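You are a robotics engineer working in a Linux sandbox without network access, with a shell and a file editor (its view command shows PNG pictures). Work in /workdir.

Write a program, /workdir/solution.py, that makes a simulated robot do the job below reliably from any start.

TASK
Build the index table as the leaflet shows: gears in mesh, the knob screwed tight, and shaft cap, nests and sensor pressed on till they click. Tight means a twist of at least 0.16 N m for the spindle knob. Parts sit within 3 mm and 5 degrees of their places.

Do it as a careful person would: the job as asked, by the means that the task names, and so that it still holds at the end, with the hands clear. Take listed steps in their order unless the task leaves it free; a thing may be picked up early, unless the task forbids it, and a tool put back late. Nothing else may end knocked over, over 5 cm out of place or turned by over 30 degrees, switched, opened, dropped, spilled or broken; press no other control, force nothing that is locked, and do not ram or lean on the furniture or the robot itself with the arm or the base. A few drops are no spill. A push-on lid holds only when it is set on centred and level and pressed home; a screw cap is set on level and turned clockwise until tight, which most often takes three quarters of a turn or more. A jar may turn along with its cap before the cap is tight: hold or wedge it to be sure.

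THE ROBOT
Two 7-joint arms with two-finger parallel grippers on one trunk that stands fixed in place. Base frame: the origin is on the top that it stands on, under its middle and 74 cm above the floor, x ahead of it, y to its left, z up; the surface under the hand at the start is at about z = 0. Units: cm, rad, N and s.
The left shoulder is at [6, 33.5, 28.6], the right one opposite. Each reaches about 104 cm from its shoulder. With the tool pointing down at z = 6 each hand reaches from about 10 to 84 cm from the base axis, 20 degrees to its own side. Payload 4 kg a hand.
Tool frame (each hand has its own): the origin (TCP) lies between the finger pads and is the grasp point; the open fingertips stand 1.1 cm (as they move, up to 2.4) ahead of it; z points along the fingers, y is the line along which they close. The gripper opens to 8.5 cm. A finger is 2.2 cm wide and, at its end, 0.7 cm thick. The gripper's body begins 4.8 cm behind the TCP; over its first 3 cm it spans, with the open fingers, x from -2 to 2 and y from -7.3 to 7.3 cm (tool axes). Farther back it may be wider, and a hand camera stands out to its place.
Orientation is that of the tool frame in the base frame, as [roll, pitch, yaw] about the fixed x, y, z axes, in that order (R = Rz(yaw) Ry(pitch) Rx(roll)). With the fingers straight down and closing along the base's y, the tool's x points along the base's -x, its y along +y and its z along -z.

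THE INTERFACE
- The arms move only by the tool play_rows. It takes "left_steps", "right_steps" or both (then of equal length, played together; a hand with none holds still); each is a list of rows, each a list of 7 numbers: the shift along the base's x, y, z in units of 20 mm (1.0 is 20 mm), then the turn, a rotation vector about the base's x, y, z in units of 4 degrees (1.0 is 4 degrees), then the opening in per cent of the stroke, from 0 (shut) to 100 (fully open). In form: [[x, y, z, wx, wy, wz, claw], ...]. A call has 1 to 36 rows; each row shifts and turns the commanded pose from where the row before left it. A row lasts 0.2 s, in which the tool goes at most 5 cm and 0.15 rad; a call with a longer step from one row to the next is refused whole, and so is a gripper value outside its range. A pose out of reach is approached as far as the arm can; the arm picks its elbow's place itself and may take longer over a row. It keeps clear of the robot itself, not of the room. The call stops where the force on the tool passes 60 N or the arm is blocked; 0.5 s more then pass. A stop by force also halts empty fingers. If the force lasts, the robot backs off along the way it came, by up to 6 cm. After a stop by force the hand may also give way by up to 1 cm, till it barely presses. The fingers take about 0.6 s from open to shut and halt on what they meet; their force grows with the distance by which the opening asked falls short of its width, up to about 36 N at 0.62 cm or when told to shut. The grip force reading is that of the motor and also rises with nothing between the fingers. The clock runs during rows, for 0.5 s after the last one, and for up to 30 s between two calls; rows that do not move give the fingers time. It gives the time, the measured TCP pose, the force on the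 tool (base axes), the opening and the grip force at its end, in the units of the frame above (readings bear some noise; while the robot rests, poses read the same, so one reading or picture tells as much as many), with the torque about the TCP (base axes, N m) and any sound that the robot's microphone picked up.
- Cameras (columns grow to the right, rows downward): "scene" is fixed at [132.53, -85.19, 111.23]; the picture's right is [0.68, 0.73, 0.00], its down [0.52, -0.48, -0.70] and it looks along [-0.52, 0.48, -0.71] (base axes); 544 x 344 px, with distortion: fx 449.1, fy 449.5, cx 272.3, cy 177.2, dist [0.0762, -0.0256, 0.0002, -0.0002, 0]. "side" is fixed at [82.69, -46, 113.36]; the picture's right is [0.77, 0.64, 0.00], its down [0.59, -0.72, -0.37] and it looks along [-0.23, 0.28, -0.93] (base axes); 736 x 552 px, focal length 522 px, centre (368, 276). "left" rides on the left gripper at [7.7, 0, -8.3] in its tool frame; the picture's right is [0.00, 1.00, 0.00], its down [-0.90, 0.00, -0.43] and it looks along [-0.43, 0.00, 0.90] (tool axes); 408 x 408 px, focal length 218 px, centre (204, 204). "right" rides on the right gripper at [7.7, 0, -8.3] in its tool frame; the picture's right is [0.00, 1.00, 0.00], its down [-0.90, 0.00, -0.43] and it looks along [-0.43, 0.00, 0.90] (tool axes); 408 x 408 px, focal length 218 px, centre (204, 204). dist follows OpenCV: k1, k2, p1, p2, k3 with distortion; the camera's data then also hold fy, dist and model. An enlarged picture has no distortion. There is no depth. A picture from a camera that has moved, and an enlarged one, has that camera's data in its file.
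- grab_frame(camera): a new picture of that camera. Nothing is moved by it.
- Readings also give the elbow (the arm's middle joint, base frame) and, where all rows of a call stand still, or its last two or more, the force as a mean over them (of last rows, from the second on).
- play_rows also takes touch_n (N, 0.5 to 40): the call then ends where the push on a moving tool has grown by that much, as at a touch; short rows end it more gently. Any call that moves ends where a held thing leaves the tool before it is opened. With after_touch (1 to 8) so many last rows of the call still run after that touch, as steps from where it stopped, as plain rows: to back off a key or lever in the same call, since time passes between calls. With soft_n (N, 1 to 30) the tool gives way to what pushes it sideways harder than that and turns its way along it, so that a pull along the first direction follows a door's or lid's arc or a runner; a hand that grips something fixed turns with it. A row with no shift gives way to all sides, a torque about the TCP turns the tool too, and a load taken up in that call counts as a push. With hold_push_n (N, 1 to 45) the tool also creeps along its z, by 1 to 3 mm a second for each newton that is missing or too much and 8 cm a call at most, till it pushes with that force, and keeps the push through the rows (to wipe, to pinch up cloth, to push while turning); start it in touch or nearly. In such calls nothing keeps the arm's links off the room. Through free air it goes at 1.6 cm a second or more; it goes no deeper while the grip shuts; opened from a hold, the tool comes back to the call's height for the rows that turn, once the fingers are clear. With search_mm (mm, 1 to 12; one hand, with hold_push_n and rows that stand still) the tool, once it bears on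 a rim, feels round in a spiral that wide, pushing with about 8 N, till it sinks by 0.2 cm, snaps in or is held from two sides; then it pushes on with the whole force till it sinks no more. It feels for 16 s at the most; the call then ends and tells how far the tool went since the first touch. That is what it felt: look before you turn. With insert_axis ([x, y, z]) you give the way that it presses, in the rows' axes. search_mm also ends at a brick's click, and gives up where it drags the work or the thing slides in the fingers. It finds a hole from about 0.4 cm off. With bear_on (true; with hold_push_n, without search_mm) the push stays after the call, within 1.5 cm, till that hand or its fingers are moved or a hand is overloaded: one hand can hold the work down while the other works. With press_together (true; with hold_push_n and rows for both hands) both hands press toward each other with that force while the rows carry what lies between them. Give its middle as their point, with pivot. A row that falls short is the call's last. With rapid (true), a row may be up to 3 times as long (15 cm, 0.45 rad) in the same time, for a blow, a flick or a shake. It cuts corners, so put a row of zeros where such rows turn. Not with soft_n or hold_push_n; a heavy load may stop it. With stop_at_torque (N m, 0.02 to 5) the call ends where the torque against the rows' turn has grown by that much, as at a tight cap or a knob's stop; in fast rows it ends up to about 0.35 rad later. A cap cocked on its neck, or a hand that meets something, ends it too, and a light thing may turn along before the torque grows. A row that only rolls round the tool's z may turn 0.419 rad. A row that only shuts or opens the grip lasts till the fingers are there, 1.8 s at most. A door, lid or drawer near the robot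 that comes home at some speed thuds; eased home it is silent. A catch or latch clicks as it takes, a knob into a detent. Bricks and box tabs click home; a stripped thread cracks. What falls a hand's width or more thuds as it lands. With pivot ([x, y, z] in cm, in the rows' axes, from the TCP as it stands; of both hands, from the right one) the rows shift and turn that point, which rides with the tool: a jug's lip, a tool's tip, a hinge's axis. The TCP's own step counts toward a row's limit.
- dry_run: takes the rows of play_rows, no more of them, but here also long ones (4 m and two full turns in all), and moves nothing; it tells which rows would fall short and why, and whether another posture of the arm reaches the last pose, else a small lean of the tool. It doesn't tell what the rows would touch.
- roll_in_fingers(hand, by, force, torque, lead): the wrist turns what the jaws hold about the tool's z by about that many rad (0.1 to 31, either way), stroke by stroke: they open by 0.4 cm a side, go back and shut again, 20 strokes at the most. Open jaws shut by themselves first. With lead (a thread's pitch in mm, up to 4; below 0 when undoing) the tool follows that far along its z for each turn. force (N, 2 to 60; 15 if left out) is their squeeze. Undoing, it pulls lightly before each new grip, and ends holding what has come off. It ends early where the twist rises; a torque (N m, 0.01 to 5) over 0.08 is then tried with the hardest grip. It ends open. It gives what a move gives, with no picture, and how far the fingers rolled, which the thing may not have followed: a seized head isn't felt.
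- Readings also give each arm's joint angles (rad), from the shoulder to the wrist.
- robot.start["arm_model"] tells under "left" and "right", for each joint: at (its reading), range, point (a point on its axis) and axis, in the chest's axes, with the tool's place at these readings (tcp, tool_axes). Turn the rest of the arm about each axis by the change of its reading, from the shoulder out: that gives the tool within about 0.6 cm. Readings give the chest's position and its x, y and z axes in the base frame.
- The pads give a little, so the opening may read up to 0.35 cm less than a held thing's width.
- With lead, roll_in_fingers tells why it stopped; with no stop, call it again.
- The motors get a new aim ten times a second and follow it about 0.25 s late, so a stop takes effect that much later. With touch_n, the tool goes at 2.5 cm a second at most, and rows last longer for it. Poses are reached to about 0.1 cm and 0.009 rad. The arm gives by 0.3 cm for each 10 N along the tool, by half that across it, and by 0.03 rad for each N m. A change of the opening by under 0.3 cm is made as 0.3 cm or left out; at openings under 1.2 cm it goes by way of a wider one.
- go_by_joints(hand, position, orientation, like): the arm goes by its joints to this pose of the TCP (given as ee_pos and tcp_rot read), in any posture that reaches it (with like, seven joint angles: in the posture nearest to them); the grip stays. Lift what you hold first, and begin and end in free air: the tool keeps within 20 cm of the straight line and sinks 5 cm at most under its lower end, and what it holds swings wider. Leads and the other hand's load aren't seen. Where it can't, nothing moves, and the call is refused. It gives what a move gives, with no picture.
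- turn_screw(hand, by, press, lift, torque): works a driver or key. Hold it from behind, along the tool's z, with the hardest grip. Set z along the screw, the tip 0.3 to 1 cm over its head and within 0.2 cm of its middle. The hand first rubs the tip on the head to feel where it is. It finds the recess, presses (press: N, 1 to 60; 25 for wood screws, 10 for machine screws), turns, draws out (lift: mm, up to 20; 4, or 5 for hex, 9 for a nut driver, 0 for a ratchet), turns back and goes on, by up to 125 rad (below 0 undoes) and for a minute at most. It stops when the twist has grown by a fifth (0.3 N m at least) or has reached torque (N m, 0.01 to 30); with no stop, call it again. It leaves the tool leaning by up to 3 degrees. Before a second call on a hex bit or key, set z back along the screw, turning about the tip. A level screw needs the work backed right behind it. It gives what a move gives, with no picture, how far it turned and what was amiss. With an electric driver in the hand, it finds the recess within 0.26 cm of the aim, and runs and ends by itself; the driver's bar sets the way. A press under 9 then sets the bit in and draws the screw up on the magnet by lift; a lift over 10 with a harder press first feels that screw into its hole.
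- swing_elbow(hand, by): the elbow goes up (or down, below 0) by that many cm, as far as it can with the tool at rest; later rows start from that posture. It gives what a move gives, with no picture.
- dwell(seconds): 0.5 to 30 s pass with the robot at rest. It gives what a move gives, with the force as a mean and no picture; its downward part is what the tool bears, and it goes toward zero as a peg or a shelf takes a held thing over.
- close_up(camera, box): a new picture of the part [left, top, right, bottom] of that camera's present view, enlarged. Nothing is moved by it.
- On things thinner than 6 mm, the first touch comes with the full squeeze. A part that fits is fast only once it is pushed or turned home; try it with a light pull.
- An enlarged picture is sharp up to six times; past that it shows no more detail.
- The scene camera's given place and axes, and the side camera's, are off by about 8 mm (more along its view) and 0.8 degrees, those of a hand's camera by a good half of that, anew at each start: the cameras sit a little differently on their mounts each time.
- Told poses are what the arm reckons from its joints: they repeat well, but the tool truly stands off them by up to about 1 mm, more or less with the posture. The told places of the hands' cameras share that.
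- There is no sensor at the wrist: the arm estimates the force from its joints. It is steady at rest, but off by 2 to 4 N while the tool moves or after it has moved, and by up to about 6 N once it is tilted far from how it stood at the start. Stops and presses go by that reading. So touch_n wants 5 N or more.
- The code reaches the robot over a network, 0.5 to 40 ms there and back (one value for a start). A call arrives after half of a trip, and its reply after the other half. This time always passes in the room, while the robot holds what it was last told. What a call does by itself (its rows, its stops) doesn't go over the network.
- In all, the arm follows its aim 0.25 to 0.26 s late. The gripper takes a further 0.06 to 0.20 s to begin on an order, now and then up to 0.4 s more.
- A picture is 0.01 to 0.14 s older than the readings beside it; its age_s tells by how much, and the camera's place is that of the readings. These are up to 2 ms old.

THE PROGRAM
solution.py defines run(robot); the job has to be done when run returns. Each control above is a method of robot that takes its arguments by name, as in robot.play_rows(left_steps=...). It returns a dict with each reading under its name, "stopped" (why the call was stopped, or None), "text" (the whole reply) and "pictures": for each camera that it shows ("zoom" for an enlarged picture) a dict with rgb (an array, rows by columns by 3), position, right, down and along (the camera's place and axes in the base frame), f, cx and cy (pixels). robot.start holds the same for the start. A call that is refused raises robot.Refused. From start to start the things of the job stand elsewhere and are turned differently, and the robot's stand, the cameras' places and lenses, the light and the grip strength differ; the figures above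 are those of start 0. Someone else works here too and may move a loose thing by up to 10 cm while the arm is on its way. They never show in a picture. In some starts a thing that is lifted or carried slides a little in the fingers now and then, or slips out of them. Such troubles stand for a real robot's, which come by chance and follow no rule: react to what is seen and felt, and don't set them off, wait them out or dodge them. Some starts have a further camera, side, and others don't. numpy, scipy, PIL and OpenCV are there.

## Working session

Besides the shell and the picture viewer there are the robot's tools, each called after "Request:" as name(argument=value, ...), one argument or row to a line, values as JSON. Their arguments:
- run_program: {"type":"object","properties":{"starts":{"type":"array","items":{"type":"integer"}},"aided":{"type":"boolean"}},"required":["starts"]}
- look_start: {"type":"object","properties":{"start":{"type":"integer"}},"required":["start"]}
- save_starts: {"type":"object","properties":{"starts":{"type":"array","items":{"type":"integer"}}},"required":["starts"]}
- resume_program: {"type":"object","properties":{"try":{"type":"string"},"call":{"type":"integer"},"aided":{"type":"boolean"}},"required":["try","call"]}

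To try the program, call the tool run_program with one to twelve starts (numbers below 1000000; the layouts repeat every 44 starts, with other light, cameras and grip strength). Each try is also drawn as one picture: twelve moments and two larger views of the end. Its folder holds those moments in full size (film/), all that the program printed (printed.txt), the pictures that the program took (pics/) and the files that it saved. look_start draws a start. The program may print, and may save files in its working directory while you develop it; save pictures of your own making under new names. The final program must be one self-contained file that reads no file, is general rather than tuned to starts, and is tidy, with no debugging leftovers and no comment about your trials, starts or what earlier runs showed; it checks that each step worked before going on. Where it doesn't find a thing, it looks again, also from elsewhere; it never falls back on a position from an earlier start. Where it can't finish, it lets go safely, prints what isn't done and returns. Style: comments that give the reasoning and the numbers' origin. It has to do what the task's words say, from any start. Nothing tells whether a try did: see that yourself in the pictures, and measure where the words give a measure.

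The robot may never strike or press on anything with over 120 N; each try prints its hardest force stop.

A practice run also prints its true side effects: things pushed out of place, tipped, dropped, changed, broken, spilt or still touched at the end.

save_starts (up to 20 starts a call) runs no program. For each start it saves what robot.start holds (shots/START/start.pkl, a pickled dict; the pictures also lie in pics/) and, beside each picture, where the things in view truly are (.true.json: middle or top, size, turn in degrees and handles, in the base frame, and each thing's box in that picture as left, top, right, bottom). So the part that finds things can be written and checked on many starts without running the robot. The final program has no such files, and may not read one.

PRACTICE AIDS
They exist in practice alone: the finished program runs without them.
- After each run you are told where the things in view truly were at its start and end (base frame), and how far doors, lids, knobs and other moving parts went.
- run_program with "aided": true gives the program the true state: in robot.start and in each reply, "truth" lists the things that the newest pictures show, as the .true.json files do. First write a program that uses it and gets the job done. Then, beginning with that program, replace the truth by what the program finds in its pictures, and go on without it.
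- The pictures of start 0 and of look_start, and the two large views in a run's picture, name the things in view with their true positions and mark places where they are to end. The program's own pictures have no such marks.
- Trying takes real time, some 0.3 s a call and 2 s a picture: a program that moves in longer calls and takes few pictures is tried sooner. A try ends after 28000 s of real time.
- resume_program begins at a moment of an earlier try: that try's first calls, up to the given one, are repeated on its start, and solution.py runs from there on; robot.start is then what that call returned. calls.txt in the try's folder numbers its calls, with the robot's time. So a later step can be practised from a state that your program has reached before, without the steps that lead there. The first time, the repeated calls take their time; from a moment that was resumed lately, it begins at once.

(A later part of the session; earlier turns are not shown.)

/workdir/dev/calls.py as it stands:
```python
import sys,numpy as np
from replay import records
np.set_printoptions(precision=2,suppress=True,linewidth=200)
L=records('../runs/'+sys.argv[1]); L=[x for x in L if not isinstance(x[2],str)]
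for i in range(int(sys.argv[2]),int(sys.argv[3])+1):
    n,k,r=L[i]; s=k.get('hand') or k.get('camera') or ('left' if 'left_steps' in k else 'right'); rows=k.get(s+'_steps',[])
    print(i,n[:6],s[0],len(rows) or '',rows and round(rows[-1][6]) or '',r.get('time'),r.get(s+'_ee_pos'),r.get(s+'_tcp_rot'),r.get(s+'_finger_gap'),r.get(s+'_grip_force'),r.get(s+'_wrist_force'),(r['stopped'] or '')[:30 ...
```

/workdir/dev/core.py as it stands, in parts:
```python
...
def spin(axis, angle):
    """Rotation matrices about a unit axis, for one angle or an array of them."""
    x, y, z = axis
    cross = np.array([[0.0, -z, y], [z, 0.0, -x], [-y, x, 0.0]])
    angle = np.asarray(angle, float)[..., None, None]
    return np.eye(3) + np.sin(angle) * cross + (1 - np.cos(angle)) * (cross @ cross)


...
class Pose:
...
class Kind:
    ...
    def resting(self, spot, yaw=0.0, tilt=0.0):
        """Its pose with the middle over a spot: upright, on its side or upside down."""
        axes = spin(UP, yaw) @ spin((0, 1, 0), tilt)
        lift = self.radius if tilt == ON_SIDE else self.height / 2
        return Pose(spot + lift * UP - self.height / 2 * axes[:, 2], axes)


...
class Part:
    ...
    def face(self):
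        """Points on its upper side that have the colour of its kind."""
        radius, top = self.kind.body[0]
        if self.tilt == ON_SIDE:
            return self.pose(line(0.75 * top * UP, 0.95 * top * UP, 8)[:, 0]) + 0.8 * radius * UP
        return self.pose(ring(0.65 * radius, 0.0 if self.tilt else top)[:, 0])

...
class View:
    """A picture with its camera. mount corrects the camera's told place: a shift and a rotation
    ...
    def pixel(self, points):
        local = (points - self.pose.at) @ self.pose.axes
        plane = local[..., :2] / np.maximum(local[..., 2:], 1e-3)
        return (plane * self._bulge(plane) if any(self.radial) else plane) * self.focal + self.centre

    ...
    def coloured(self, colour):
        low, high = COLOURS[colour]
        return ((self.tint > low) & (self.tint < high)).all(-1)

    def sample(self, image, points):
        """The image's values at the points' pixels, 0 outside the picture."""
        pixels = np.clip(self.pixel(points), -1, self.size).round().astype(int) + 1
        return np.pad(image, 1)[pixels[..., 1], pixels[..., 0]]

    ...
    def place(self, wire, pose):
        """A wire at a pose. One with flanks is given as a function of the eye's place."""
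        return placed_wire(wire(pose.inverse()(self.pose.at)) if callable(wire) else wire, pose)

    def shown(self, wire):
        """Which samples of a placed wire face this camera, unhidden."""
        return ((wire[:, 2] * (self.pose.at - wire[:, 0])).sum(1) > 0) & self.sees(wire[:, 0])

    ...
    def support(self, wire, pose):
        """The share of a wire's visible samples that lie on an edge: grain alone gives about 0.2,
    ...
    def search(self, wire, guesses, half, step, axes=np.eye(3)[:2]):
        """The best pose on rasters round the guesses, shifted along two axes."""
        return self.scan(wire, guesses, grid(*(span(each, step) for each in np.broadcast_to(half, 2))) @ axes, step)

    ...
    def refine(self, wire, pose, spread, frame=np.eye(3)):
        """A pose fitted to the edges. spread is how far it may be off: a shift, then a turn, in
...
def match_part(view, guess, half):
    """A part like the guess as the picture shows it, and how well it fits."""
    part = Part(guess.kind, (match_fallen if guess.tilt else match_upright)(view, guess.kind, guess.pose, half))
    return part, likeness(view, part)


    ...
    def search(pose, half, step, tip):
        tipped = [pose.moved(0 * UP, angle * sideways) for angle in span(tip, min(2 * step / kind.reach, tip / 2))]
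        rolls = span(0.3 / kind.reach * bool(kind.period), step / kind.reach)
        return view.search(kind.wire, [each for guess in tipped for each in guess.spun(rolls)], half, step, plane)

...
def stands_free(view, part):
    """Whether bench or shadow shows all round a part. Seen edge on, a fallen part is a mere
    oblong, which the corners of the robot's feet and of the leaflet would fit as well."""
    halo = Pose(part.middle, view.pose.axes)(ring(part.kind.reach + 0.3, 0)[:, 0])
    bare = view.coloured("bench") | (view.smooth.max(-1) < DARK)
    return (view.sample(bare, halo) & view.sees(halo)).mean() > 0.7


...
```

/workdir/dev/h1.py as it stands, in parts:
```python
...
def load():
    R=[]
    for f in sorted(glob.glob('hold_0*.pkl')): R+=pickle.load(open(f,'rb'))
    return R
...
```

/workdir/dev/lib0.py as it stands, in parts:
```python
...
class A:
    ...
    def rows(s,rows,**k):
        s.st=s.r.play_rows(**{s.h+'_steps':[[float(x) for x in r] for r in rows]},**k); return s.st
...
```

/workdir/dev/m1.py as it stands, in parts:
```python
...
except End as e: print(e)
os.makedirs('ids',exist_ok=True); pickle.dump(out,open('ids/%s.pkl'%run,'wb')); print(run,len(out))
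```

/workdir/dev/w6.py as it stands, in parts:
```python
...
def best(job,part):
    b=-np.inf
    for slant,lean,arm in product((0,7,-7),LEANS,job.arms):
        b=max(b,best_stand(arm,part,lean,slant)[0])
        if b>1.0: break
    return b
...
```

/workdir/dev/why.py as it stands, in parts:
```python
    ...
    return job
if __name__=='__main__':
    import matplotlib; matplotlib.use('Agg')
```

```bash
cd /workdir/dev && cat > m2.py <<'E'
import pickle,sys,cv2,numpy as np
import core as C
np.set_printoptions(precision=2,suppress=True,linewidth=200)
K={k.name:k for k in C.KINDS}
def mk(a):
    p=dict(a[0]); p['rgb']=cv2.imdecode(p['rgb'],1); return C.View(p,*a[1:])
def ground(r,z): return r['eye']+r['ray']*(z-r['eye'][2])/r['ray'][2]
def draw(v,part,txt,S=300):
    im=(255*(v.rgb[...,::-1]/255)**.6).astype(np.uint8).copy()
    if part:
        w=v.place(part.wire,part.pose)
        for u in v.pixel(w[v.shown(w),0]): cv2.circle(im,(int(u[0]*16),int(u[1]*16)),14,(255,0,255),-1,cv2.LINE_AA,4)
    im=cv2.resize(im,(S,S),interpolation=cv2.INTER_AREA); cv2.putText(im,txt,(3,14),0,.42,(0,255,255),1); return im
def sheet(ims,cols=5,name='a.png'):
    ims=list(ims)
    while len(ims)%cols: ims.append(0*ims[0])
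    cv2.imwrite(name,np.vstack([np.hstack(ims[i:i+cols]) for i in range(0,len(ims),cols)]))
if __name__=='__main__':
  ims=[]
  for r in pickle.load(open('ids/%s.pkl'%sys.argv[1],'rb')):
    if r['what']!='id' or r['n']<int(sys.argv[2]) or r['width']<float(sys.argv[3]): continue
    v=mk(r['close']); kind=K[r['wanted']]; rows=[]
    for level,yaw,tilt in [(0.8*kind.body[0][1],0,0),(0.8*kind.height,0,np.pi)]+[(kind.radius,k*np.pi/3,np.pi/2) for k in range(6)]:
        g=C.Part(kind,kind.resting(ground(r,level)*(1,1,0),yaw,tilt))
        p,fit=C.match_part(v,g,1+0.3*kind.radius+0.3*kind.height*bool(tilt))
        rows.append((v.support(p.wire,p.pose),v.sample(v.coloured(kind.colour),p.face()).mean(),C.stands_free(v,p),p))
    print(r['n'],' | '.join('%.2f c%.1f f%d'%x[:3] for x in rows))
    b=max(rows,key=lambda x:x[0]); ims.append(draw(v,b[3],'%d %.2f c%.1f f%d t%d'%(r['n'],*b[:3],np.degrees(b[3].tilt))))
  sheet(ims)
E
export OMP_NUM_THREADS=1; python m2.py 022_start144 330 3.5
```

```text
337 0.79 c1.0 f1 | 0.83 c1.0 f1 | 0.22 c1.0 f1 | 0.25 c1.0 f1 | 0.25 c0.0 f1 | 0.26 c0.0 f1 | 0.25 c0.0 f1 | 0.18 c1.0 f1
360 0.17 c0.7 f1 | 0.16 c0.5 f1 | 0.24 c0.5 f1 | 0.13 c0.9 f1 | 0.24 c1.0 f1 | 0.27 c1.0 f1 | 0.16 c1.0 f1 | 0.28 c1.0 f1
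363 0.25 c0.7 f1 | 0.45 c0.7 f1 | 0.48 c1.0 f1 | 0.24 c1.0 f1 | 0.31 c1.0 f1 | 0.37 c1.0 f1 | 0.30 c0.0 f1 | 0.30 c0.6 f1
377 0.27 c1.0 f1 | 0.25 c0.9 f1 | 0.51 c1.0 f1 | 0.22 c0.0 f1 | 0.25 c1.0 f0 | 0.48 c1.0 f1 | 0.20 c0.5 f1 | 0.26 c0.0 f0
388 0.29 c0.7 f1 | 0.36 c0.7 f1 | 0.32 c1.0 f1 | 0.16 c1.0 f1 | 0.40 c1.0 f1 | 0.29 c1.0 f1 | 0.30 c0.2 f1 | 0.35 c0.5 f1
391 0.29 c1.0 f1 | 0.26 c0.8 f1 | 0.39 c1.0 f1 | 0.24 c0.0 f1 | 0.28 c1.0 f1 | 0.41 c1.0 f1 | 0.26 c1.0 f1 | 0.24 c0.0 f1
397 0.37 c0.8 f1 | 0.41 c0.8 f1 | 0.34 c0.9 f1 | 0.30 c0.0 f1 | 0.29 c0.0 f1 | 0.44 c1.0 f1 | 0.24 c0.0 f1 | 0.23 c1.0 f1
403 0.22 c1.0 f1 | 0.19 c1.0 f1 | 0.29 c1.0 f1 | 0.21 c1.0 f1 | 0.21 c1.0 f1 | 0.40 c1.0 f1 | 0.17 c1.0 f1 | 0.17 c1.0 f1
437 0.35 c0.7 f1 | 0.36 c0.8 f1 | 0.37 c1.0 f1 | 0.25 c1.0 f1 | 0.31 c1.0 f1 | 0.38 c1.0 f1 | 0.23 c0.0 f1 | 0.34 c0.9 f1
449 0.28 c0.7 f1 | 0.44 c0.7 f1 | 0.39 c1.0 f1 | 0.35 c0.5 f1 | 0.36 c0.5 f1 | 0.49 c1.0 f1 | 0.44 c1.0 f1 | 0.37 c1.0 f1
455 0.38 c0.5 f0 | 0.31 c0.8 f0 | 0.52 c1.0 f1 | 0.35 c1.0 f1 | 0.33 c0.0 f0 | 0.49 c0.1 f1 | 0.36 c0.1 f1 | 0.40 c1.0 f0
459 0.27 c0.7 f1 | 0.38 c0.8 f1 | 0.39 c1.0 f1 | 0.29 c0.0 f1 | 0.32 c1.0 f1 | 0.41 c1.0 f1 | 0.27 c1.0 f1 | 0.36 c0.6 f1
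488 0.28 c0.9 f1 | 0.29 c0.7 f1 | 0.37 c1.0 f1 | 0.37 c1.0 f1 | 0.37 c1.0 f1 | 0.36 c1.0 f1 | 0.38 c1.0 f1 | 0.41 c0.0 f1
```

View /workdir/dev/a.png

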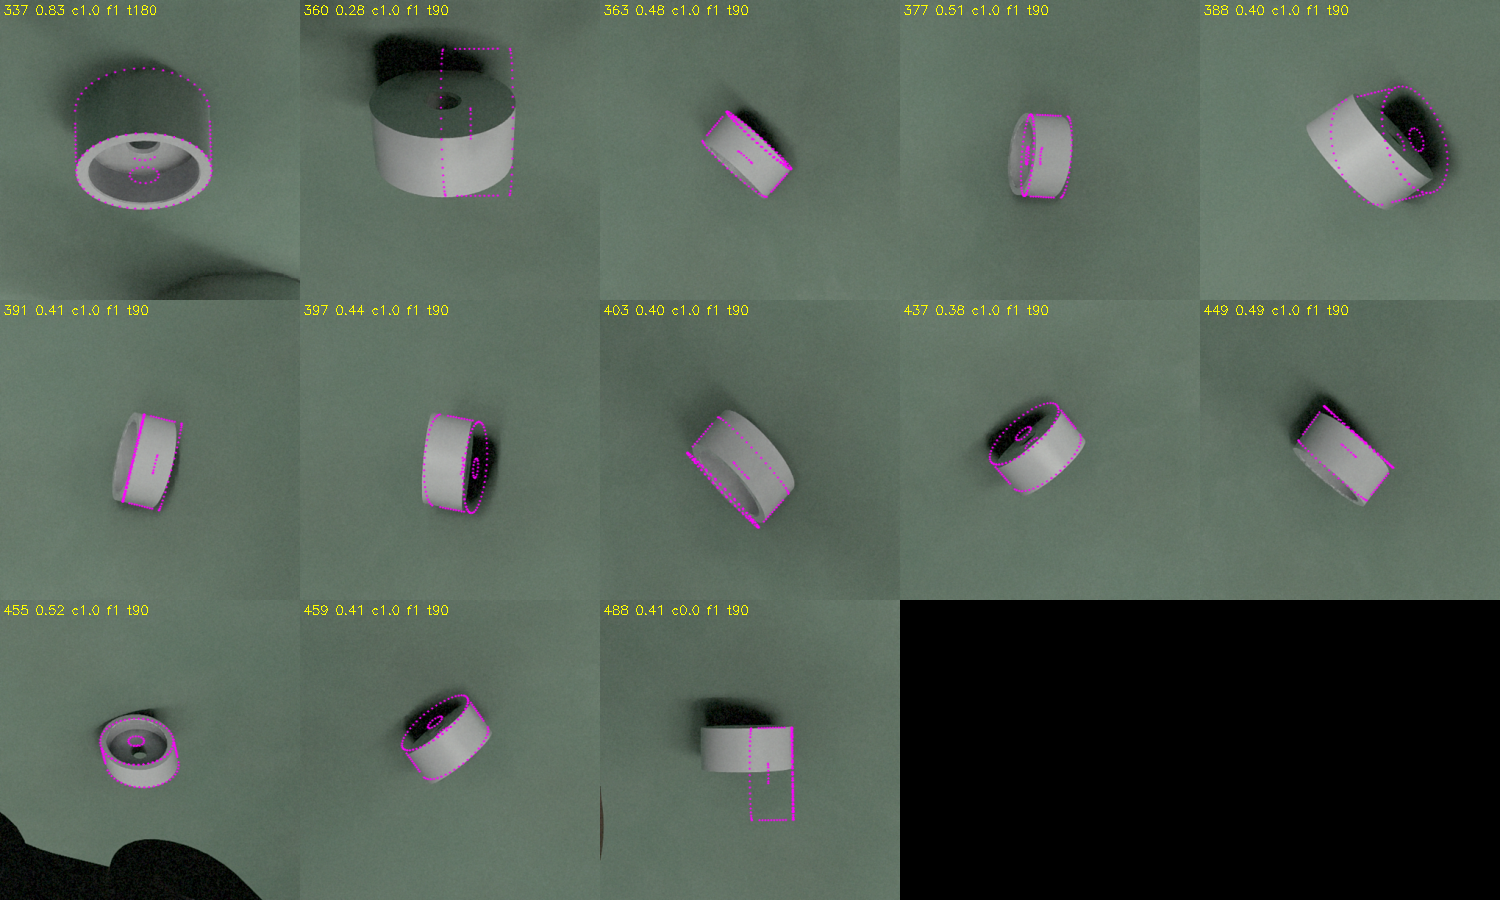

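```bash
cd /workdir; diff -r src /tmp/src_v5 && echo same; ls dev/ids
```

```text
same
022_start144.pkl
022_start146.pkl
```

```bash
cd /workdir/dev && cat > m3.py <<'E'
from m2 import *
kind=C.NEST; ims=[]
for r in pickle.load(open('ids/022_start144.pkl','rb')):
    if r['what']!='id' or r['n']<350 or r['width']<3.5: continue
    v=mk(r['close']); best=None
    for tilt in np.radians(np.arange(50,131,10)):
        gs=[]
        for yaw in np.radians(np.arange(0,360,10)):
            ax=C.spin(C.UP,yaw)@C.spin((0,1,0),tilt); lift=2*np.sin(tilt)+0.9*abs(np.cos(tilt))
            gs.append(C.Pose(np.array([34.9,62.2,lift])-0.9*ax[:,2],ax))
        p=v.search(kind.all_round,gs,0.6,0.1); p=v.refine(kind.all_round,p,(.2,.2,.2,.1,.1,.1)); s=v.support(kind.all_round,p)
        if best is None or s>best[0]: best=(s,p)
    s,p=best; part=C.Part(kind,p)
    print(r['n'],'%.2f'%s,part.middle,'tilt %.0f yaw %.0f'%(np.degrees(p.tilt),np.degrees(np.arctan2(p.axes[1,2],p.axes[0,2]))))
    ims.append(draw(v,part,'%d %.2f'%(r['n'],s)))
sheet(ims,4)
E
OMP_NUM_THREADS=1 python m3.py; cd ..; cat runs/022_start144/printed.txt; ls runs/022_start144/film; grep -n "" runs/022_start144/dev.txt | sed -n '/t 773.3/,/t 843.7/p' | cut -c1-250; OMP_NUM_THREADS=1 python dev/calls.py 022_start144 338 358 2>&1 | cut -c1-220
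```

```text
360 0.82 [34.93 62.23  2.07] tilt 78 yaw 179
363 0.83 [34.79 62.21  2.23] tilt 78 yaw 179
377 0.84 [34.66 62.17  2.16] tilt 101 yaw -1
388 0.84 [34.83 62.17  2.23] tilt 78 yaw 179
391 0.77 [34.67 62.08  2.24] tilt 101 yaw -1
397 0.78 [34.93 61.95  2.16] tilt 101 yaw -1
403 0.83 [34.78 62.22  2.2 ] tilt 101 yaw -1
437 0.79 [34.96 62.21  2.32] tilt 78 yaw 179
449 0.77 [34.8  62.27  2.24] tilt 79 yaw 179
455 0.87 [34.52 62.18  2.2 ] tilt 79 yaw 179
459 0.80 [34.92 62.19  2.3 ] tilt 78 yaw 179
488 0.74 [34.91 62.27  2.22] tilt 101 yaw -1
Not done: fitting the nest, fitting the position sensor.
real 1399 cpu 98 rss 216
00_0s.png
01_38s.png
02_71s.png
03_112s.png
04_145s.png
05_191s.png
06_239s.png
07_296s.png
08_375s.png
09_668s.png
10_827s.png
11_1019s.png
90:STEP nest t 773.3
91:   #333 t=797.7 go_by_joints {'hand': 'left'} heard: thud | stopped (left hand): the held thing left the tool; the commanded pose is now the measured one
92:  TROUBLE the left arm was stopped on its way: stopped (left hand): the held thing left the tool; the commanded pose is now the measured one
93:STEP nest t 799.9
94:  blob #337 grey [14.83 46.31] w 4.3 -> ('nest', array([15.72, 47.01]), np.float64(-0.0), 180)
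95:   REFUSED go_by_joints it found no way there; nothing moved
96:STEP nest t 832.6
97:  TROUBLE the nest isn't where it was
98:STEP nest t 843.7
Traceback (most recent call last):
  File "/workdir/dev/calls.py", line 4, in <module>
    L=records('../runs/'+sys.argv[1]); L=[x for x in L if not isinstance(x[2],str)]
  File "/workdir/dev/replay.py", line 5, in records
    with open(d+'/log.pkl','rb') as f:
         ~~~~^^^^^^^^^^^^^^^^^^^
FileNotFoundError: [Errno 2] No such file or directory: '../runs/022_start144/log.pkl'
```

```bash
cd /workdir && OMP_NUM_THREADS=1 python dev/sum.py runs/022_start149 runs/022_start15* | cut -c1-200 | grep -v search_top; echo; sed -n '/STEP position sensor/,$p' runs/022_start148/dev.txt | cut -c1-200; echo;  sed -n '/STEP position sensor/,$p' runs/022_start146/dev.txt | cut -c1-200
```

```text
== 022_start149 The index table is built. | real 1291 cpu 83 rss 218 | 
  [] find_plate #0 1.66
  [] find_leaflet #0 1.57 [ 47.18 -12.68 0. ] -134
  [large gear t 118.2] match_seated #82 [ 0.01 0.09 -0.22] fit 0.86
  [shaft cap t 224.2] #134 t=265.0 play_rows the left tool went since the first touch: [-0.07, 0.16, -0.68] | heard: snap | stopped in row 3 (left hand): it sank and bears again, or is held f
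  [index disc t 270.2] #153 t=300.0 play_rows the left tool went since the first touch: [0.06, -0.09, -1.18] | stopped in row 3 (left hand): it sank and bears again, or is held from two sides;
  [index disc t 270.2] hold #157 left [-0.15 0.04 -0.05] [-0.6 -5.48 -1.82] gap 4.11
  [nest t 624.2] TROUBLE the fingers didn't get the nest
  [nest t 730.1] #309 t=779.9 play_rows the left tool went since the first touch: [-0.07, 0.24, 0.09] | stopped in row 3 (left hand): it sank and bears again, or is held from two sides; 
  table -0.2(0.83) -0.2(0.88) 8.0(0.84) 10.5(1.00) 10.6(0.97) 10.5(0.98) 9.8(0.96) 9.4(0.84) 8.7(0.82) 8.5(0.78) 8.5(0.73) 8.5(0.75) -0.3(0.88)
== 022_start150 The index table is built. | real 1104 cpu 52 rss 216 | 
  [] find_plate #0 1.54
  [] find_leaflet #0 1.77 [59.59 -3.98 0. ] -44
  [large gear t 145.7] TROUBLE the large gear has to be taken another way
  table 0.1(0.78) 0.1(0.84) 0.1(0.84) 0.2(0.91) 0.2(0.97) 0.3(0.83) 0.6(0.95) 0.5(0.83) -0.8(0.88) 2.5(0.86) 2.5(0.87) 2.5(0.87) -0.6(0.78)
== 022_start151 The index table is built. | real 1139 cpu 57 rss 216 | 
  [] find_plate #0 1.81
  [] find_leaflet #0 1.75 [58.18 -5. 0. ] -46
  [large gear t 134.2] hold #87 right [-0.13 0.01 0.1 ] [ 0.05 0.39 -2.4 ] gap 3.37
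  [large gear t 134.2] match_seated #93 [ 0.01 -0.04 -0.21] fit 0.86
  [nest t 501.3] hold #197 right [-0.01 -0.03 0.32] [ 1.72 -0.42 -0.04] gap 3.96
  table 0.2(0.84) 0.2(0.86) 0.2(0.84) 0.2(0.86) 0.1(0.95) 0.2(0.86) 1.5(0.98) 1.3(0.81) 0.3(0.86) 1.0(0.86) 1.0(0.89) 1.0(0.89)
== 022_start152 The index table is built. | real 1023 cpu 56 rss 216 | 
  [] find_plate #0 1.74
  [] find_leaflet #0 1.27 [55.5 1. 0. ] -125
  [large gear t 111.0] match_seated #78 [-0.01 0. -0.22] fit 0.85
  [nest t 556.2] #213 t=594.1 play_rows the left tool went since the first touch: [-0.15, -0.08, -0.48]
  table -0.1(0.83) -0.2(0.84) -0.0(0.83) 0.4(0.89) 0.4(0.86) 0.3(0.95) 1.8(0.87) -2.0(0.91) -2.3(0.89) -1.9(0.87) -1.9(0.79) -1.9(0.80)

STEP position sensor t 804.5
   #331 t=828.8 play_rows {'touch_n': 6} stopped in row 11 (left hand): the force on the tool changed by as much as was asked; the commanded pose now lies on the row's line, as far along as the tool g
STEP position sensor t 831.2
  TROUBLE the position sensor isn't where it was
STEP position sensor t 834.4
  blob #340 teal [50.4  39.14] w 2.4 -> ('position sensor', array([51.76, 39.37]), np.float64(0.0), 0)
  TROUBLE the position sensor isn't where it was
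STEP position sensor t 837.2
  blob #347 teal [50.33 39.13] w 2.4 -> ('position sensor', array([51.77, 39.37]), np.float64(-0.0), 0)
  TROUBLE the position sensor isn't where it was
STEP position sensor t 840.0
  blob #354 teal [50.33 39.13] w 2.4 -> ('position sensor', array([51.76, 39.37]), np.float64(-0.0), 0)
  TROUBLE the position sensor isn't where it was
STEP position sensor t 842.8
  blob #361 teal [50.39 39.14] w 2.4 -> ('position sensor', array([51.76, 39.37]), np.float64(0.0), 0)
   hold #371 left [-0.08  0.02  0.08] [ 0.05  0.16 -0.  ] gap 1.75
   #373 t=865.1 play_rows {'touch_n': 7} stopped in row 8 (left hand): the force on the tool changed by as much as was asked; the commanded pose now lies on the row's line, as far along as the tool go
   #374 t=867.2 play_rows {'hold_push_n': 16, 'insert_axis': [0, 0, -1]} heard: snap
   match_table #378 2.7 fit 0.77
   match_seated #379 [-0.01 -0.02  0.14] fit 0.92
STEP straighten t 872.6
   match_table #380 2.6 fit 0.81
STEP straighten t 890.5
   match_table #389 4.5 fit 0.82
STEP straighten t 903.5
   match_table #398 -1.1 fit 0.81

STEP position sensor t 798.7
   #342 t=829.2 go_by_joints {'hand': 'left'} stopped (left hand): the held thing left the tool; the commanded pose is now the measured one
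  TROUBLE the left arm was stopped on its way: stopped (left hand): the held thing left the tool; the commanded pose is now the measured one
STEP position sensor t 831.3
  blob #346 grey [ 9.11 15.94] w 2.7 -> None
  blob #347 teal [ 7.66 17.77] w 2.1 -> ('position sensor', array([10.33, 14.3 ]), np.float64(127.8), 90)
  TROUBLE the position sensor isn't where it was
STEP position sensor t 850.8
  blob #357 grey [ 9.23 15.45] w 3.8 -> None
  blob #358 teal [ 7.75 17.43] w 2.1 -> None
  blob #361 grey [ 9.22 15.52] w 2.4 -> None
  blob #362 teal [ 7.65 17.55] w 2.4 -> ('position sensor', array([10.29, 14.29]), np.float64(127.5), 90)
  TROUBLE the position sensor isn't where it was
STEP position sensor t 862.4
  blob #369 grey [ 9.23 15.47] w 3.8 -> None
  blob #370 teal [ 7.77 17.43] w 2.1 -> None
  blob #373 grey [ 9.1  15.63] w 2.7 -> None
  blob #374 teal [ 7.5  17.69] w 2.4 -> ('position sensor', array([10.23, 14.3 ]), np.float64(127.5), 90)
  TROUBLE the position sensor isn't where it was
STEP position sensor t 874.4
  blob #381 grey [ 9.28 15.54] w 3.8 -> None
  blob #382 teal [ 7.76 17.46] w 2.1 -> None
  blob #385 grey [ 9.22 15.37] w 3.1 -> None
  blob #386 teal [ 7.68 17.56] w 2.4 -> ('position sensor', array([10.26, 14.28]), np.float64(127.5), 90)
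  TROUBLE the position sensor isn't where it was
STEP position sensor t 886.6
  blob #393 grey [ 9.31 15.51] w 3.8 -> None
  blob #394 teal [ 7.77 17.46] w 2.1 -> None
  blob #397 grey [ 9.21 15.62] w 2.8 -> None
  blob #398 teal [ 7.68 17.58] w 2.4 -> ('position sensor', array([10.27, 14.3 ]), np.float64(127.8), 90)
  TROUBLE the position sensor isn't where it was
STEP position sensor t 897.3
  blob #405 grey [ 9.28 15.53] w 3.8 -> None
  blob #406 teal [ 7.79 17.46] w 2.0 -> None
  blob #410 grey [ 9.1  15.33] w 3.3 -> None
  blob #411 teal [ 7.77 17.38] w 2.6 -> ('position sensor', array([10.27, 14.29]), np.float64(127.4), 90)
  TROUBLE the position sensor isn't where it was
STEP position sensor t 914.1
  blob #419 grey [ 9.29 15.53] w 3.8 -> None
  blob #420 teal [ 7.78 17.45] w 2.0 -> None
  blob #423 grey [ 9.3  15.49] w 3.1 -> None
  blob #424 teal [ 7.67 17.5 ] w 2.3 -> None
   search_top #425 [29.07 22.09  4.9 ] []
   search_top #426 [29.07 22.09  7.9 ] []
   search_top #427 [29.07 20.6   3.  ] []
  blob #432 grey [ 9.23 15.57] w 2.6 -> None
  blob #433 teal [ 7.59 17.6 ] w 2.4 -> ('position sensor', array([10.26, 14.3 ]), np.float64(127.6), 90)
  TROUBLE the position sensor isn't where it was
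STEP position sensor t 932.0
  blob #440 grey [ 9.27 15.53] w 3.8 -> None
  blob #441 teal [ 7.78 17.41] w 2.1 -> None
  blob #444 grey [ 9.27 15.4 ] w 3.5 -> None
  blob #445 teal [ 7.59 17.54] w 2.4 -> ('position sensor', array([10.25, 14.26]), np.float64(127.8), 90)
  blob #446 grey [  4.19 -28.93] w 1.8 -> None
  blob #447 grey [  2.21 -30.35] w 1.8 -> None
   #458 t=968.4 play_rows {'touch_n': 6} stopped in row 11 (right hand): the force on the tool changed by as much as was asked; the commanded pose now lies on the row's line, as far along as the tool 
STEP position sensor t 970.9
   #476 t=1009.9 play_rows {'touch_n': 6} stopped in row 11 (left hand): the force on the tool changed by as much as was asked; the commanded pose now lies on the row's line, as far along as the tool 
STEP position sensor t 1012.3
   hold #493 right [0.   0.02 0.04] [ 0.11  0.34 -0.  ] gap 1.77
   #495 t=1048.1 play_rows {'touch_n': 7} stopped in row 8 (right hand): the force on the tool changed by as much as was asked; the commanded pose now lies on the row's line, as far along as the tool 
   #497 t=1052.3 play_rows {'hold_push_n': 26, 'insert_axis': [0, 0, -1]} heard: snap
   match_table #501 -6.7 fit 0.74
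   match_seated #502 [-0.05 -0.02  0.11] fit 0.90
STEP straighten t 1057.2
   match_table #503 -6.7 fit 0.73
STEP straighten t 1073.0
   match_table #512 -0.3 fit 0.87
```

```bash
cd /workdir/dev && OMP_NUM_THREADS=1 python calls.py 022_start144 338 358 2>&1 | cut -c1-200; cat slips.py | head -30; cat x5.py; cat x8.py
```

```text
338 play_r l 1 60 803.1 [19.65, 50.3, 14.32] [3.086, 1.059, 0.663] 5.08 0.0 [3.2, 0.5, 1.3] 
339 go_by_ l   805.7 [16.03, 47.4, 11.97] [3.138, 0.478, 0.92] 5.08 0.1 [1.2, 1.5, 1.1] 
340 grab_f l   None None None None None None 
341 close_ l   None None None None None None 
342 play_r l 18 60 810.3 [16.01, 47.41, 2.95] [3.14, 0.482, 0.909] 5.08 0.1 [0.8, 0.7, 1.0] 
343 play_r l 1  812.0 [16.06, 47.44, 2.97] [-3.136, 0.482, 0.911] 4.0 29.0 [1.7, -0.2, 1.8] 
344 play_r l 5  813.5 [16.05, 47.42, 12.01] [-3.136, 0.48, 0.911] 4.0 28.6 [0.9, 0.9, 1.9] 
345 go_by_ l   815.1 [20.55, 57.04, 15.03] [-3.138, 0.001, 1.01] 4.0 29.0 [1.3, 0.2, 0.4] 
346 go_by_ l   820.0 [20.61, 83.57, 11.59] [-2.697, -0.56, 0.206] 4.0 28.6 [-1.6, -1.4, 2.8] 
347 go_by_ l   822.1 [24.66, 78.85, 11.89] [-2.665, -0.857, -0.198] 4.0 28.9 [-0.9, -1.7, 2.7] 
348 go_by_ l   823.6 [32.38, 61.46, 11.51] [3.14, -1.096, 0.005] 4.0 28.6 [-1.7, -2.6, 1.5] 
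349 play_r l 14  827.0 [32.39, 61.49, 4.8] [3.138, -1.084, 0.005] 4.0 28.6 [-0.3, -1.8, 3.2] 
350 play_r l 11  829.7 [32.41, 61.55, 2.52] [3.138, -1.089, 0.005] 4.0 28.1 [-2.7, -1.0, 7.3] 
351 play_r l 1 60 831.1 [32.4, 61.55, 2.51] [3.138, -1.089, 0.007] 5.08 0.1 [-1.5, -0.9, 2.9] 
352 play_r l 5 60 832.6 [32.36, 61.53, 11.54] [3.138, -1.086, 0.002] 5.08 0.2 [-0.8, -1.9, 3.5] 
353 play_r l 1 60 833.8 [32.37, 61.53, 11.51] [3.138, -1.087, 0.0] 5.08 0.0 [-0.7, -1.9, 3.4] 
354 go_by_ l   836.7 [62.74, 74.89, 43.11] [-1.896, -0.475, -1.009] 5.08 0.1 [-1.3, -2.5, 2.9] 
355 go_by_ l   842.5 [36.01, 61.52, 12.02] [3.14, 0.478, -0.004] 5.08 0.0 [1.1, 0.8, 0.2] 
356 grab_f l   None None None None None None 
357 close_ l   None None None None None None 
358 play_r l 1 60 843.7 [36.0, 61.53, 12.0] [3.14, 0.478, -0.004] 5.08 0.0 [1.2, 0.9, 0.3] 
import sys,glob,numpy as np
from replay import records
np.set_printoptions(precision=1,suppress=True,linewidth=200)
for d in sorted(p[:-8] for a in sys.argv[1:] for p in glob.glob('../runs/%s*/log.pkl'%a)):
    L=[x for x in records(d) if not isinstance(x[2],str)]; g=None
    for i,(n,k,r) in enumerate(L):
        s=k.get('hand') or ('left' if 'left_steps' in k else 'right'); rows=k.get(s+'_steps',[])
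        if len(rows)==1 and rows[0][6]==0: g=(r['time'],np.array(r[s+'_ee_pos']),r[s+'_finger_gap'])
        if 'left the tool' in (r.get('stopped') or '') : print(d[8:],i,n[:5],'dt %.1f'%(r['time']-g[0]),'gap',g[2],'from',g[1],'moved',np.array(r[s+'_ee_pos'])-g[1])


# ======== dev: upsets some parts first, then does the job
_tips_back = tips_back
def upset(job, kind, flip):
    global tips_back
    def plan(part, foot_side):
        best = (-np.inf, None)
        for lean, arm in product((0.8, -0.8, 0.64, -0.96), job.arms):
            q = Part(kind, part.pose * Pose(kind.height * UP, spin((0, 1, 0), np.pi))) if foot_side else part
            job.bench.loose = [p for p in job.bench.loose if p is not part]
            w, g = best_stand(arm, q, lean); job.bench.loose.append(part)
            if w > best[0]: best = (w, (arm, g, lean))
        if best[0] < 0.3: return None
        arm, g, lean = best[1]; held = Part(kind, g.pose.inverse() * part.pose)
        spot = job.free_spot(arm, held, lean - np.sign(lean) * ON_SIDE, [arm])
        return spot and (arm, g, spot)
    def move(part, arm, g, spot):
        job.use(arm).set_gap(kind.width + OPEN_BY); arm.approach(g)
        seen, fit = match_part(arm.zoom(part.middle, kind.reach + 1), part, 0.8)
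        log('UPSET look #%d' % _n[0], kind.name, round(part.tilt, 1), 'fit %.2f' % fit, seen.spot - part.spot, seen.pose.yaw - part.pose.yaw)
        if fit > .5:
            held = g.pose.inverse() * part.pose; part.pose = kind.resting(seen.spot, seen.pose.yaw if part.tilt else part.pose.yaw, part.tilt); g.pose = part.pose * held.inverse()
        arm.line(g.pose, 0.5, touch_n=10); job.bench.forget(part); arm.set_gap(0)
        arm.held = Part(kind, arm.pose.inverse() * part.pose); arm.held.pose.at[1] = 0
        log('   gap', arm.gap); arm.back_out(); job.put_down(arm, spot); part = job.bench.loose[-1]
        seen, fit = match_part(arm.zoom(part.middle, kind.reach + 1), part, 0.8)
        log('UPSET after #%d' % _n[0], kind.name, round(part.tilt, 1), 'fit %.2f' % fit, seen.spot - part.spot, seen.pose.yaw - part.pose.yaw)
        if fit > .5: part.pose = seen.pose
        return part
    tips_back = lambda part, lean: abs(lean) > 0.6
    try:
        for part in job.bench.loose_of(kind):
            p = plan(part, False)
            if p: break
        else: return log('UPSET impossible', kind.name)
        part = move(part, *p)
        p = flip and plan(part, True)
        if p: part = move(part, *p)
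        return part
    except Trouble as t: log('UPSET trouble', t); job.recover()
    finally: tips_back = _tips_back
def build(self):
    self.find_bench(); self.calibrate(); self.search(KINDS)
    flip = int(self.link.robot.start['left_ee_pos'][0] * 100) % 2
    log('FLIP', flip)
    parts = [upset(self, k, f) for k, f in ((CAP, flip), (KNOB, 1 - flip), (NEST, flip), (SENSOR, 0), ([COLLAR, BEARING][flip], 1))]
    for seat in self.seats():
        for p in parts:
            if p and p.kind is seat.kind and p in self.bench.loose: self.bench.forget(p); self.lost_at = p.spot
        if not self.step(seat): log('NOT DONE', seat.kind.name); break
    self.recover(); self.active.park()
Job.build = build


# ======== dev: lets some parts fall over the machine, then goes on
_set_on = Job.set_on
_state = {}
def _truth(self, name):
    out = {}
    for cam in ('scene', self.active.side):
        t = self.link.call('grab_frame', camera=cam).get('truth') or []
        for t in (t.get('things', []) if isinstance(t, dict) else t):
            if isinstance(t, dict) and name in str(t.get('name')) and 'centre' in t: out[tuple(t['centre'])] = t
    for c, t in out.items(): log('   TRUTH', self.bench.plate.inverse()(c), 'tilt', t.get('tilt'))
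def set_on(self, arm, seat, turn):
    if not _state:
        rng = _state['rng'] = np.random.default_rng(int(abs(self.link.robot.start['left_ee_pos'][0]) * 100))
        _state['todo'] = set(rng.choice([0, 2, 3, 5, 6, 7, 9, 11, 1, 4], 3, replace=False, p=np.array([1]*8 + [.4, .4]) / 8.8))
        log('DROPS', sorted(_state['todo']))
    k, rng = SEATS.index(seat), _state['rng']
    if k not in _state['todo']: return _set_on(self, arm, seat, turn)
    _state['todo'].remove(k)
    place = arm.plate * seat.pose(self.bench.turn) * Pose.flat(0, 0, 0, turn)
    way = (arm.pose.at - place.at) * (1, 1, 0); off = rng.choice([0, 2.5, 5, 8, 11]); way *= off / norm(way)
    try: arm.travel(place.moved((CARRY - seat.home.at[2]) * UP + way) * arm.held.pose.inverse())
    except Trouble: return _set_on(self, arm, seat, turn)
    arm.set_gap(seat.kind.width + 2); self.link.call('dwell', seconds=1.5); arm.set_gap(0)
    log('DROP #%d' % _n[0], seat.kind.name, 'off', off, 'at', self.bench.plate.inverse()(place.at + way)[:2]); _truth(self, seat.kind.name)
    raise Trouble('dropped')
Job.set_on = set_on
```

```bash
cd /workdir/dev && export OMP_NUM_THREADS=1; (for r in 022_start148 022_start141 022_start142 022_start143 022_start145; do python m1.py $r; done > /tmp/m1a.log 2>&1 &  for r in 022_start147 022_start149 022_start150 022_start151 022_start152; do python m1.py $r; done > /tmp/m1b.log 2>&1; wait); cat /tmp/m1a.log /tmp/m1b.log | grep ^022
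cat > m4.py <<'E'
from m2 import *
import glob
ims=[]
for f in sorted(glob.glob('ids/*.pkl')):
  for r in pickle.load(open(f,'rb')):
    if r['what']=='look' and r['fit']<0.68:
        v=mk(r['close']); p=C.Part(K[r['res'][0]],C.Pose(*r['res'][1:]))
        print(r['run'],r['n'],r['res'][0],'%.2f'%r['fit'],'sup %.2f'%v.support(p.wire,p.pose),'col %.2f'%v.sample(v.coloured(p.kind.colour),p.face()).mean())
        ims.append(draw(v,p,'%s:%d %.2f'%(r['run'][9:],r['n'],r['fit'])))
sheet(ims[:20])
E
python m4.py
```

```text
022_start148 39
022_start141 33
022_start142 35
022_start143 36
022_start145 40
022_start147 32
022_start149 33
022_start150 29
022_start151 36
022_start152 27
022_start143 198 spindle knob 0.63 sup 0.63 col 1.00
022_start144 357 nest 0.00 sup 0.31 col 0.25
022_start146 354 position sensor 0.42 sup 0.42 col 1.00
022_start146 366 position sensor 0.32 sup 0.32 col 1.00
022_start146 378 position sensor 0.39 sup 0.39 col 1.00
022_start146 390 position sensor 0.34 sup 0.34 col 1.00
022_start146 402 position sensor 0.44 sup 0.44 col 1.00
022_start146 416 position sensor 0.40 sup 0.40 col 1.00
022_start146 437 position sensor 0.32 sup 0.32 col 1.00
022_start146 451 position sensor 0.53 sup 0.53 col 1.00
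022_start148 337 position sensor 0.00 sup 0.88 col 0.38
022_start148 344 position sensor 0.00 sup 0.88 col 0.38
022_start148 351 position sensor 0.00 sup 0.90 col 0.31
022_start148 358 position sensor 0.00 sup 0.86 col 0.31
```

View /workdir/dev/a.png

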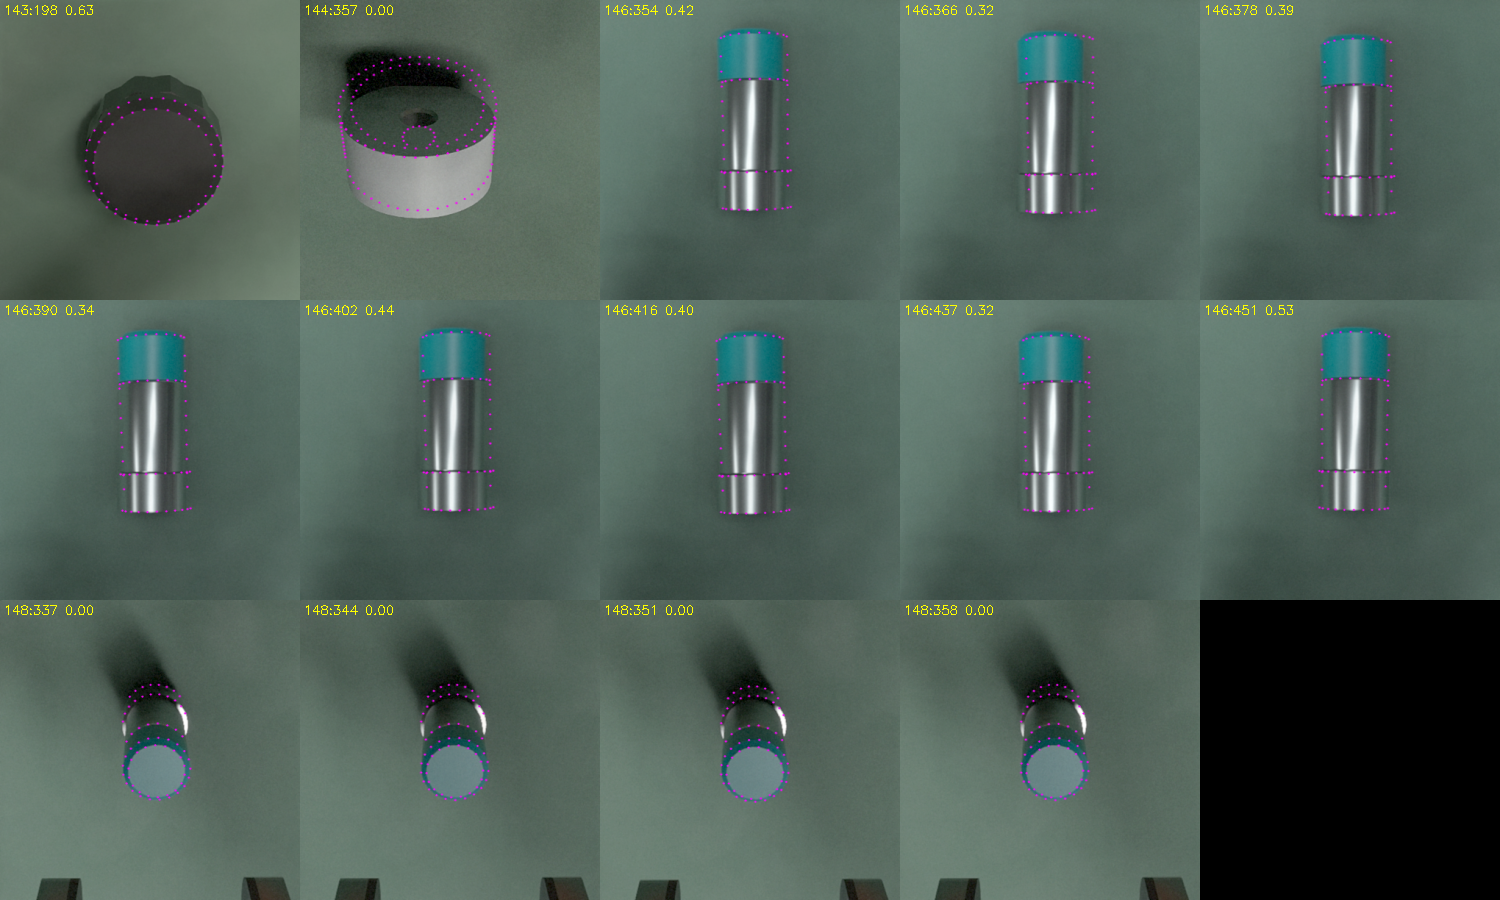

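```bash
cd /workdir/dev && export OMP_NUM_THREADS=1; ls ../runs | tr '\n' ' '; echo; python slips.py 01 02 2>&1 | cut -c1-150; grep -h -A3 "^DROP #" ../runs/020*/dev.txt | grep -E "DROP|TRUTH" | cut -c1-110
```

```text
004_start0 005_start0 006_start4 007_start0 007_start1 007_start2 008_start0 008_start1 008_start2 008_start3 008_start5 008_start6 008_start7 008_start8 009_start0 009_start2 009_start33 009_start40 010_start26 010_start3 010_start4 011_start44 011_start52 011_start56 011_start57 011_start61 011_start64 011_start65 011_start69 011_start83 011_start84 012_start84 013_start84 014_start1 014_start26 014_start3 014_start8 015_start26 016_start26 017_start102 017_start103 017_start104 017_start106 017_start107 017_start110 017_start111 017_start112 017_start115 017_start97 017_start98 017_start99 018_start102 019_start116 019_start117 019_start118 019_start119 019_start120 019_start121 020_start122 020_start123 020_start124 020_start125 020_start126 020_start129 020_start130 020_start131 020_start132 020_start133 020_start134 020_start135 021_start1 021_start33 022_start141 022_start142 022_start143 022_start144 022_start145 022_start146 022_start147 022_start148 022_start149 022_start150 022_start151 022_start152 
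011_start83 354 go_by dt 2.3 gap 3.96 from [21.5 -9.4  2.5] moved [ 0.  -0.1  9. ]
011_start83 466 go_by dt 2.9 gap 1.76 from [  1.1 -14.5   4.6] moved [ 0.6  3.8 12.2]
014_start1 84 go_by dt 3.2 gap 3.96 from [18.4 37.1  2.6] moved [-1.1  5.   9.5]
014_start1 228 play_ dt 1.2 gap 4.2 from [39.2 46.2  3.2] moved [-0.  -0.1  6.8]
014_start1 263 go_by dt 2.1 gap 3.16 from [ 60.3 -11.8   2.9] moved [-0.  -0.   8.9]
014_start1 277 go_by dt 3.9 gap 3.16 from [ 60.2 -11.4   2.6] moved [-8.1  7.4 16.9]
017_start107 52 play_ dt 1.1 gap 3.56 from [ 41.5 -38.2   2.5] moved [ 0.1 -0.   6.8]
017_start107 94 play_ dt 1.4 gap 3.93 from [ 60.6 -52.9   2.4] moved [ 0.  -0.   8.6]
017_start98 84 go_by dt 3.6 gap 3.35 from [87.8 -4.1  3.7] moved [-2.7 -0.8 12.8]
017_start98 126 go_by dt 5.5 gap 3.92 from [73.8 -8.4  2.6] moved [-10.3 -16.1   9.1]
019_start118 233 play_ dt 1.6 gap 3.95 from [14.5 11.6  2.4] moved [-0.   0.1  9.1]
019_start119 55 go_by dt 8.8 gap 3.53 from [14.9 21.3  2.8] moved [ 20.1 -51.1   9.5]
019_start119 188 play_ dt 1.6 gap 3.96 from [45.2 58.5  2.5] moved [0.1 0.  9.1]
019_start119 292 go_by dt 4.1 gap 3.96 from [28.6 50.4  2.5] moved [ 17.3 -18.3  27. ]
019_start119 315 go_by dt 11.2 gap 3.91 from [45.9 33.3  2.6] moved [ -2.4 -38.    8.5]
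019_start120 77 play_ dt 1.3 gap 3.35 from [ 37.1 -16.7   3.6] moved [-0.  -0.   8.2]
019_start120 89 play_ dt 1.6 gap 3.35 from [ 36.9 -16.6   3.7] moved [0. 0. 9.]
022_start142 84 play_ dt 1.9 gap 3.4 from [92.2  1.4  3.7] moved [-6.6  2.4  9.1]
022_start144 240 play_ dt 1.5 gap 4.0 from [15.6 68.1  2.7] moved [-0. -0.  9.]
022_start144 333 go_by dt 5.1 gap 3.97 from [ 7.9 42.7  2.9] moved [11.9  7.7 11.4]
022_start146 342 go_by dt 8.3 gap 1.79 from [ 11.3 -22.9   4.9] moved [-0.2 36.7  9. ]
022_start147 67 play_ dt 1.3 gap 3.35 from [ 93.3 -15.    3.7] moved [-0.  -0.1  6.5]
022_start147 126 go_by dt 3.3 gap 3.93 from [ 18.4 -15.4   2.4] moved [14.3 -1.9 11.3]
DROP #70 large gear off 5.0 at [4.77 1.65]
   TRUTH [15.04  3.04  4.7 ] tilt 24
DROP #88 small gear off 0.0 at [ 7.29 -0.  ]
   TRUTH [11.59  3.42  3.7 ] tilt 180
DROP #134 shaft cap off 8.0 at [15.02 -2.07]
   TRUTH [27.49 -1.59  0.7 ] tilt 180
DROP #243 spindle knob off 2.5 at [ 0.32 -2.67]
   TRUTH [  2.38 -14.78   1.  ] tilt 0
DROP #72 large gear off 2.5 at [2.23 1.12]
   TRUTH [44.49  6.75  2.7 ] tilt 137
DROP #123 bearing off 0.0 at [-0.  0.]
   TRUTH [-0.14 -0.05  3.5 ] tilt 0
DROP #189 small gear off 5.0 at [11.2   3.12]
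   TRUTH [11.45  3.21  3.7 ] tilt 0
DROP #294 collar off 0.0 at [-0.08 -0.03]
   TRUTH [-0.07  0.02  9.8 ] tilt 0
DROP #145 small gear off 5.0 at [ 2.34 -0.58]
   TRUTH [17.14 -5.7   0.7 ] tilt 180
DROP #325 nest off 2.5 at [-1.49  6.62]
   TRUTH [-1.39  6.8   8.7 ] tilt 0
   TRUTH [ -5.24 -19.58   0.9 ] tilt 0
   TRUTH [-44.7    4.65   0.9 ] tilt 0
DROP #481 position sensor off 0.0 at [-7.49 -6.  ]
   TRUTH [-19.18   7.6    0.9 ] tilt 90
DROP #55 bearing off 8.0 at [5.71 5.6 ]
   TRUTH [5.58 5.73 3.5 ] tilt 0
DROP #142 small gear off 8.0 at [ 5.25 -7.8 ]
   TRUTH [ 5.05 -7.91  3.7 ] tilt 0
DROP #191 shaft cap off 11.0 at [18.3  -0.13]
   TRUTH [18.23 -0.16  0.7 ] tilt 0
DROP #77 bearing off 2.5 at [1.91 1.61]
   TRUTH [1.88 1.71 3.5 ] tilt 0
DROP #161 small gear off 11.0 at [15.29 -7.57]
   TRUTH [15.94 -8.98  1.8 ] tilt 0
DROP #87 large gear off 0.0 at [-0.02 -0.02]
   TRUTH [-0.05  0.12  6.6 ] tilt 0
DROP #103 small gear off 5.0 at [ 6.84 -5.01]
   TRUTH [10.4  -3.03  3.7 ] tilt 0
DROP #166 shaft cap off 5.0 at [ 4.08 -3.81]
   TRUTH [ 12.19 -17.88   0.9 ] tilt 90
DROP #59 bearing off 0.0 at [-0.  0.]
   TRUTH [0.07 0.14 3.5 ] tilt 0
DROP #120 small gear off 8.0 at [ 1.   -4.82]
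   TRUTH [ 1.07 -4.75  5.4 ] tilt 1
DROP #255 nest off 0.0 at [ 0.61 -5.15]
   TRUTH [-23.82  -6.99   0.9 ] tilt 0
   TRUTH [ -4.51 -16.26   0.9 ] tilt 0
   TRUTH [-35.13  -3.4    0.9 ] tilt 0
DROP #137 index disc off 0.0 at [-0.01  0.01]
   TRUTH [0.13 0.   8.2 ] tilt 0
DROP #86 bearing off 0.0 at [-0.07  0.  ]
   TRUTH [-0.12  0.09  3.5 ] tilt 0
DROP #250 nest off 8.0 at [-2.62 -1.18]
   TRUTH [-23.68  -4.33   0.9 ] tilt 0
   TRUTH [ -7.57 -11.85   0.9 ] tilt 0
   TRUTH [-48.77   2.72   0.9 ] tilt 0
DROP #514 nest off 2.5 at [ 3.46 -1.7 ]
   TRUTH [-5.35  0.1   8.7 ] tilt 0
   TRUTH [ 3.62 -1.69  9.4 ] tilt 23
   TRUTH [-0.06 -5.22  8.7 ] tilt 0
DROP #78 large gear off 8.0 at [7.97 0.56]
   TRUTH [17.86 10.2   2.7 ] tilt 137
```

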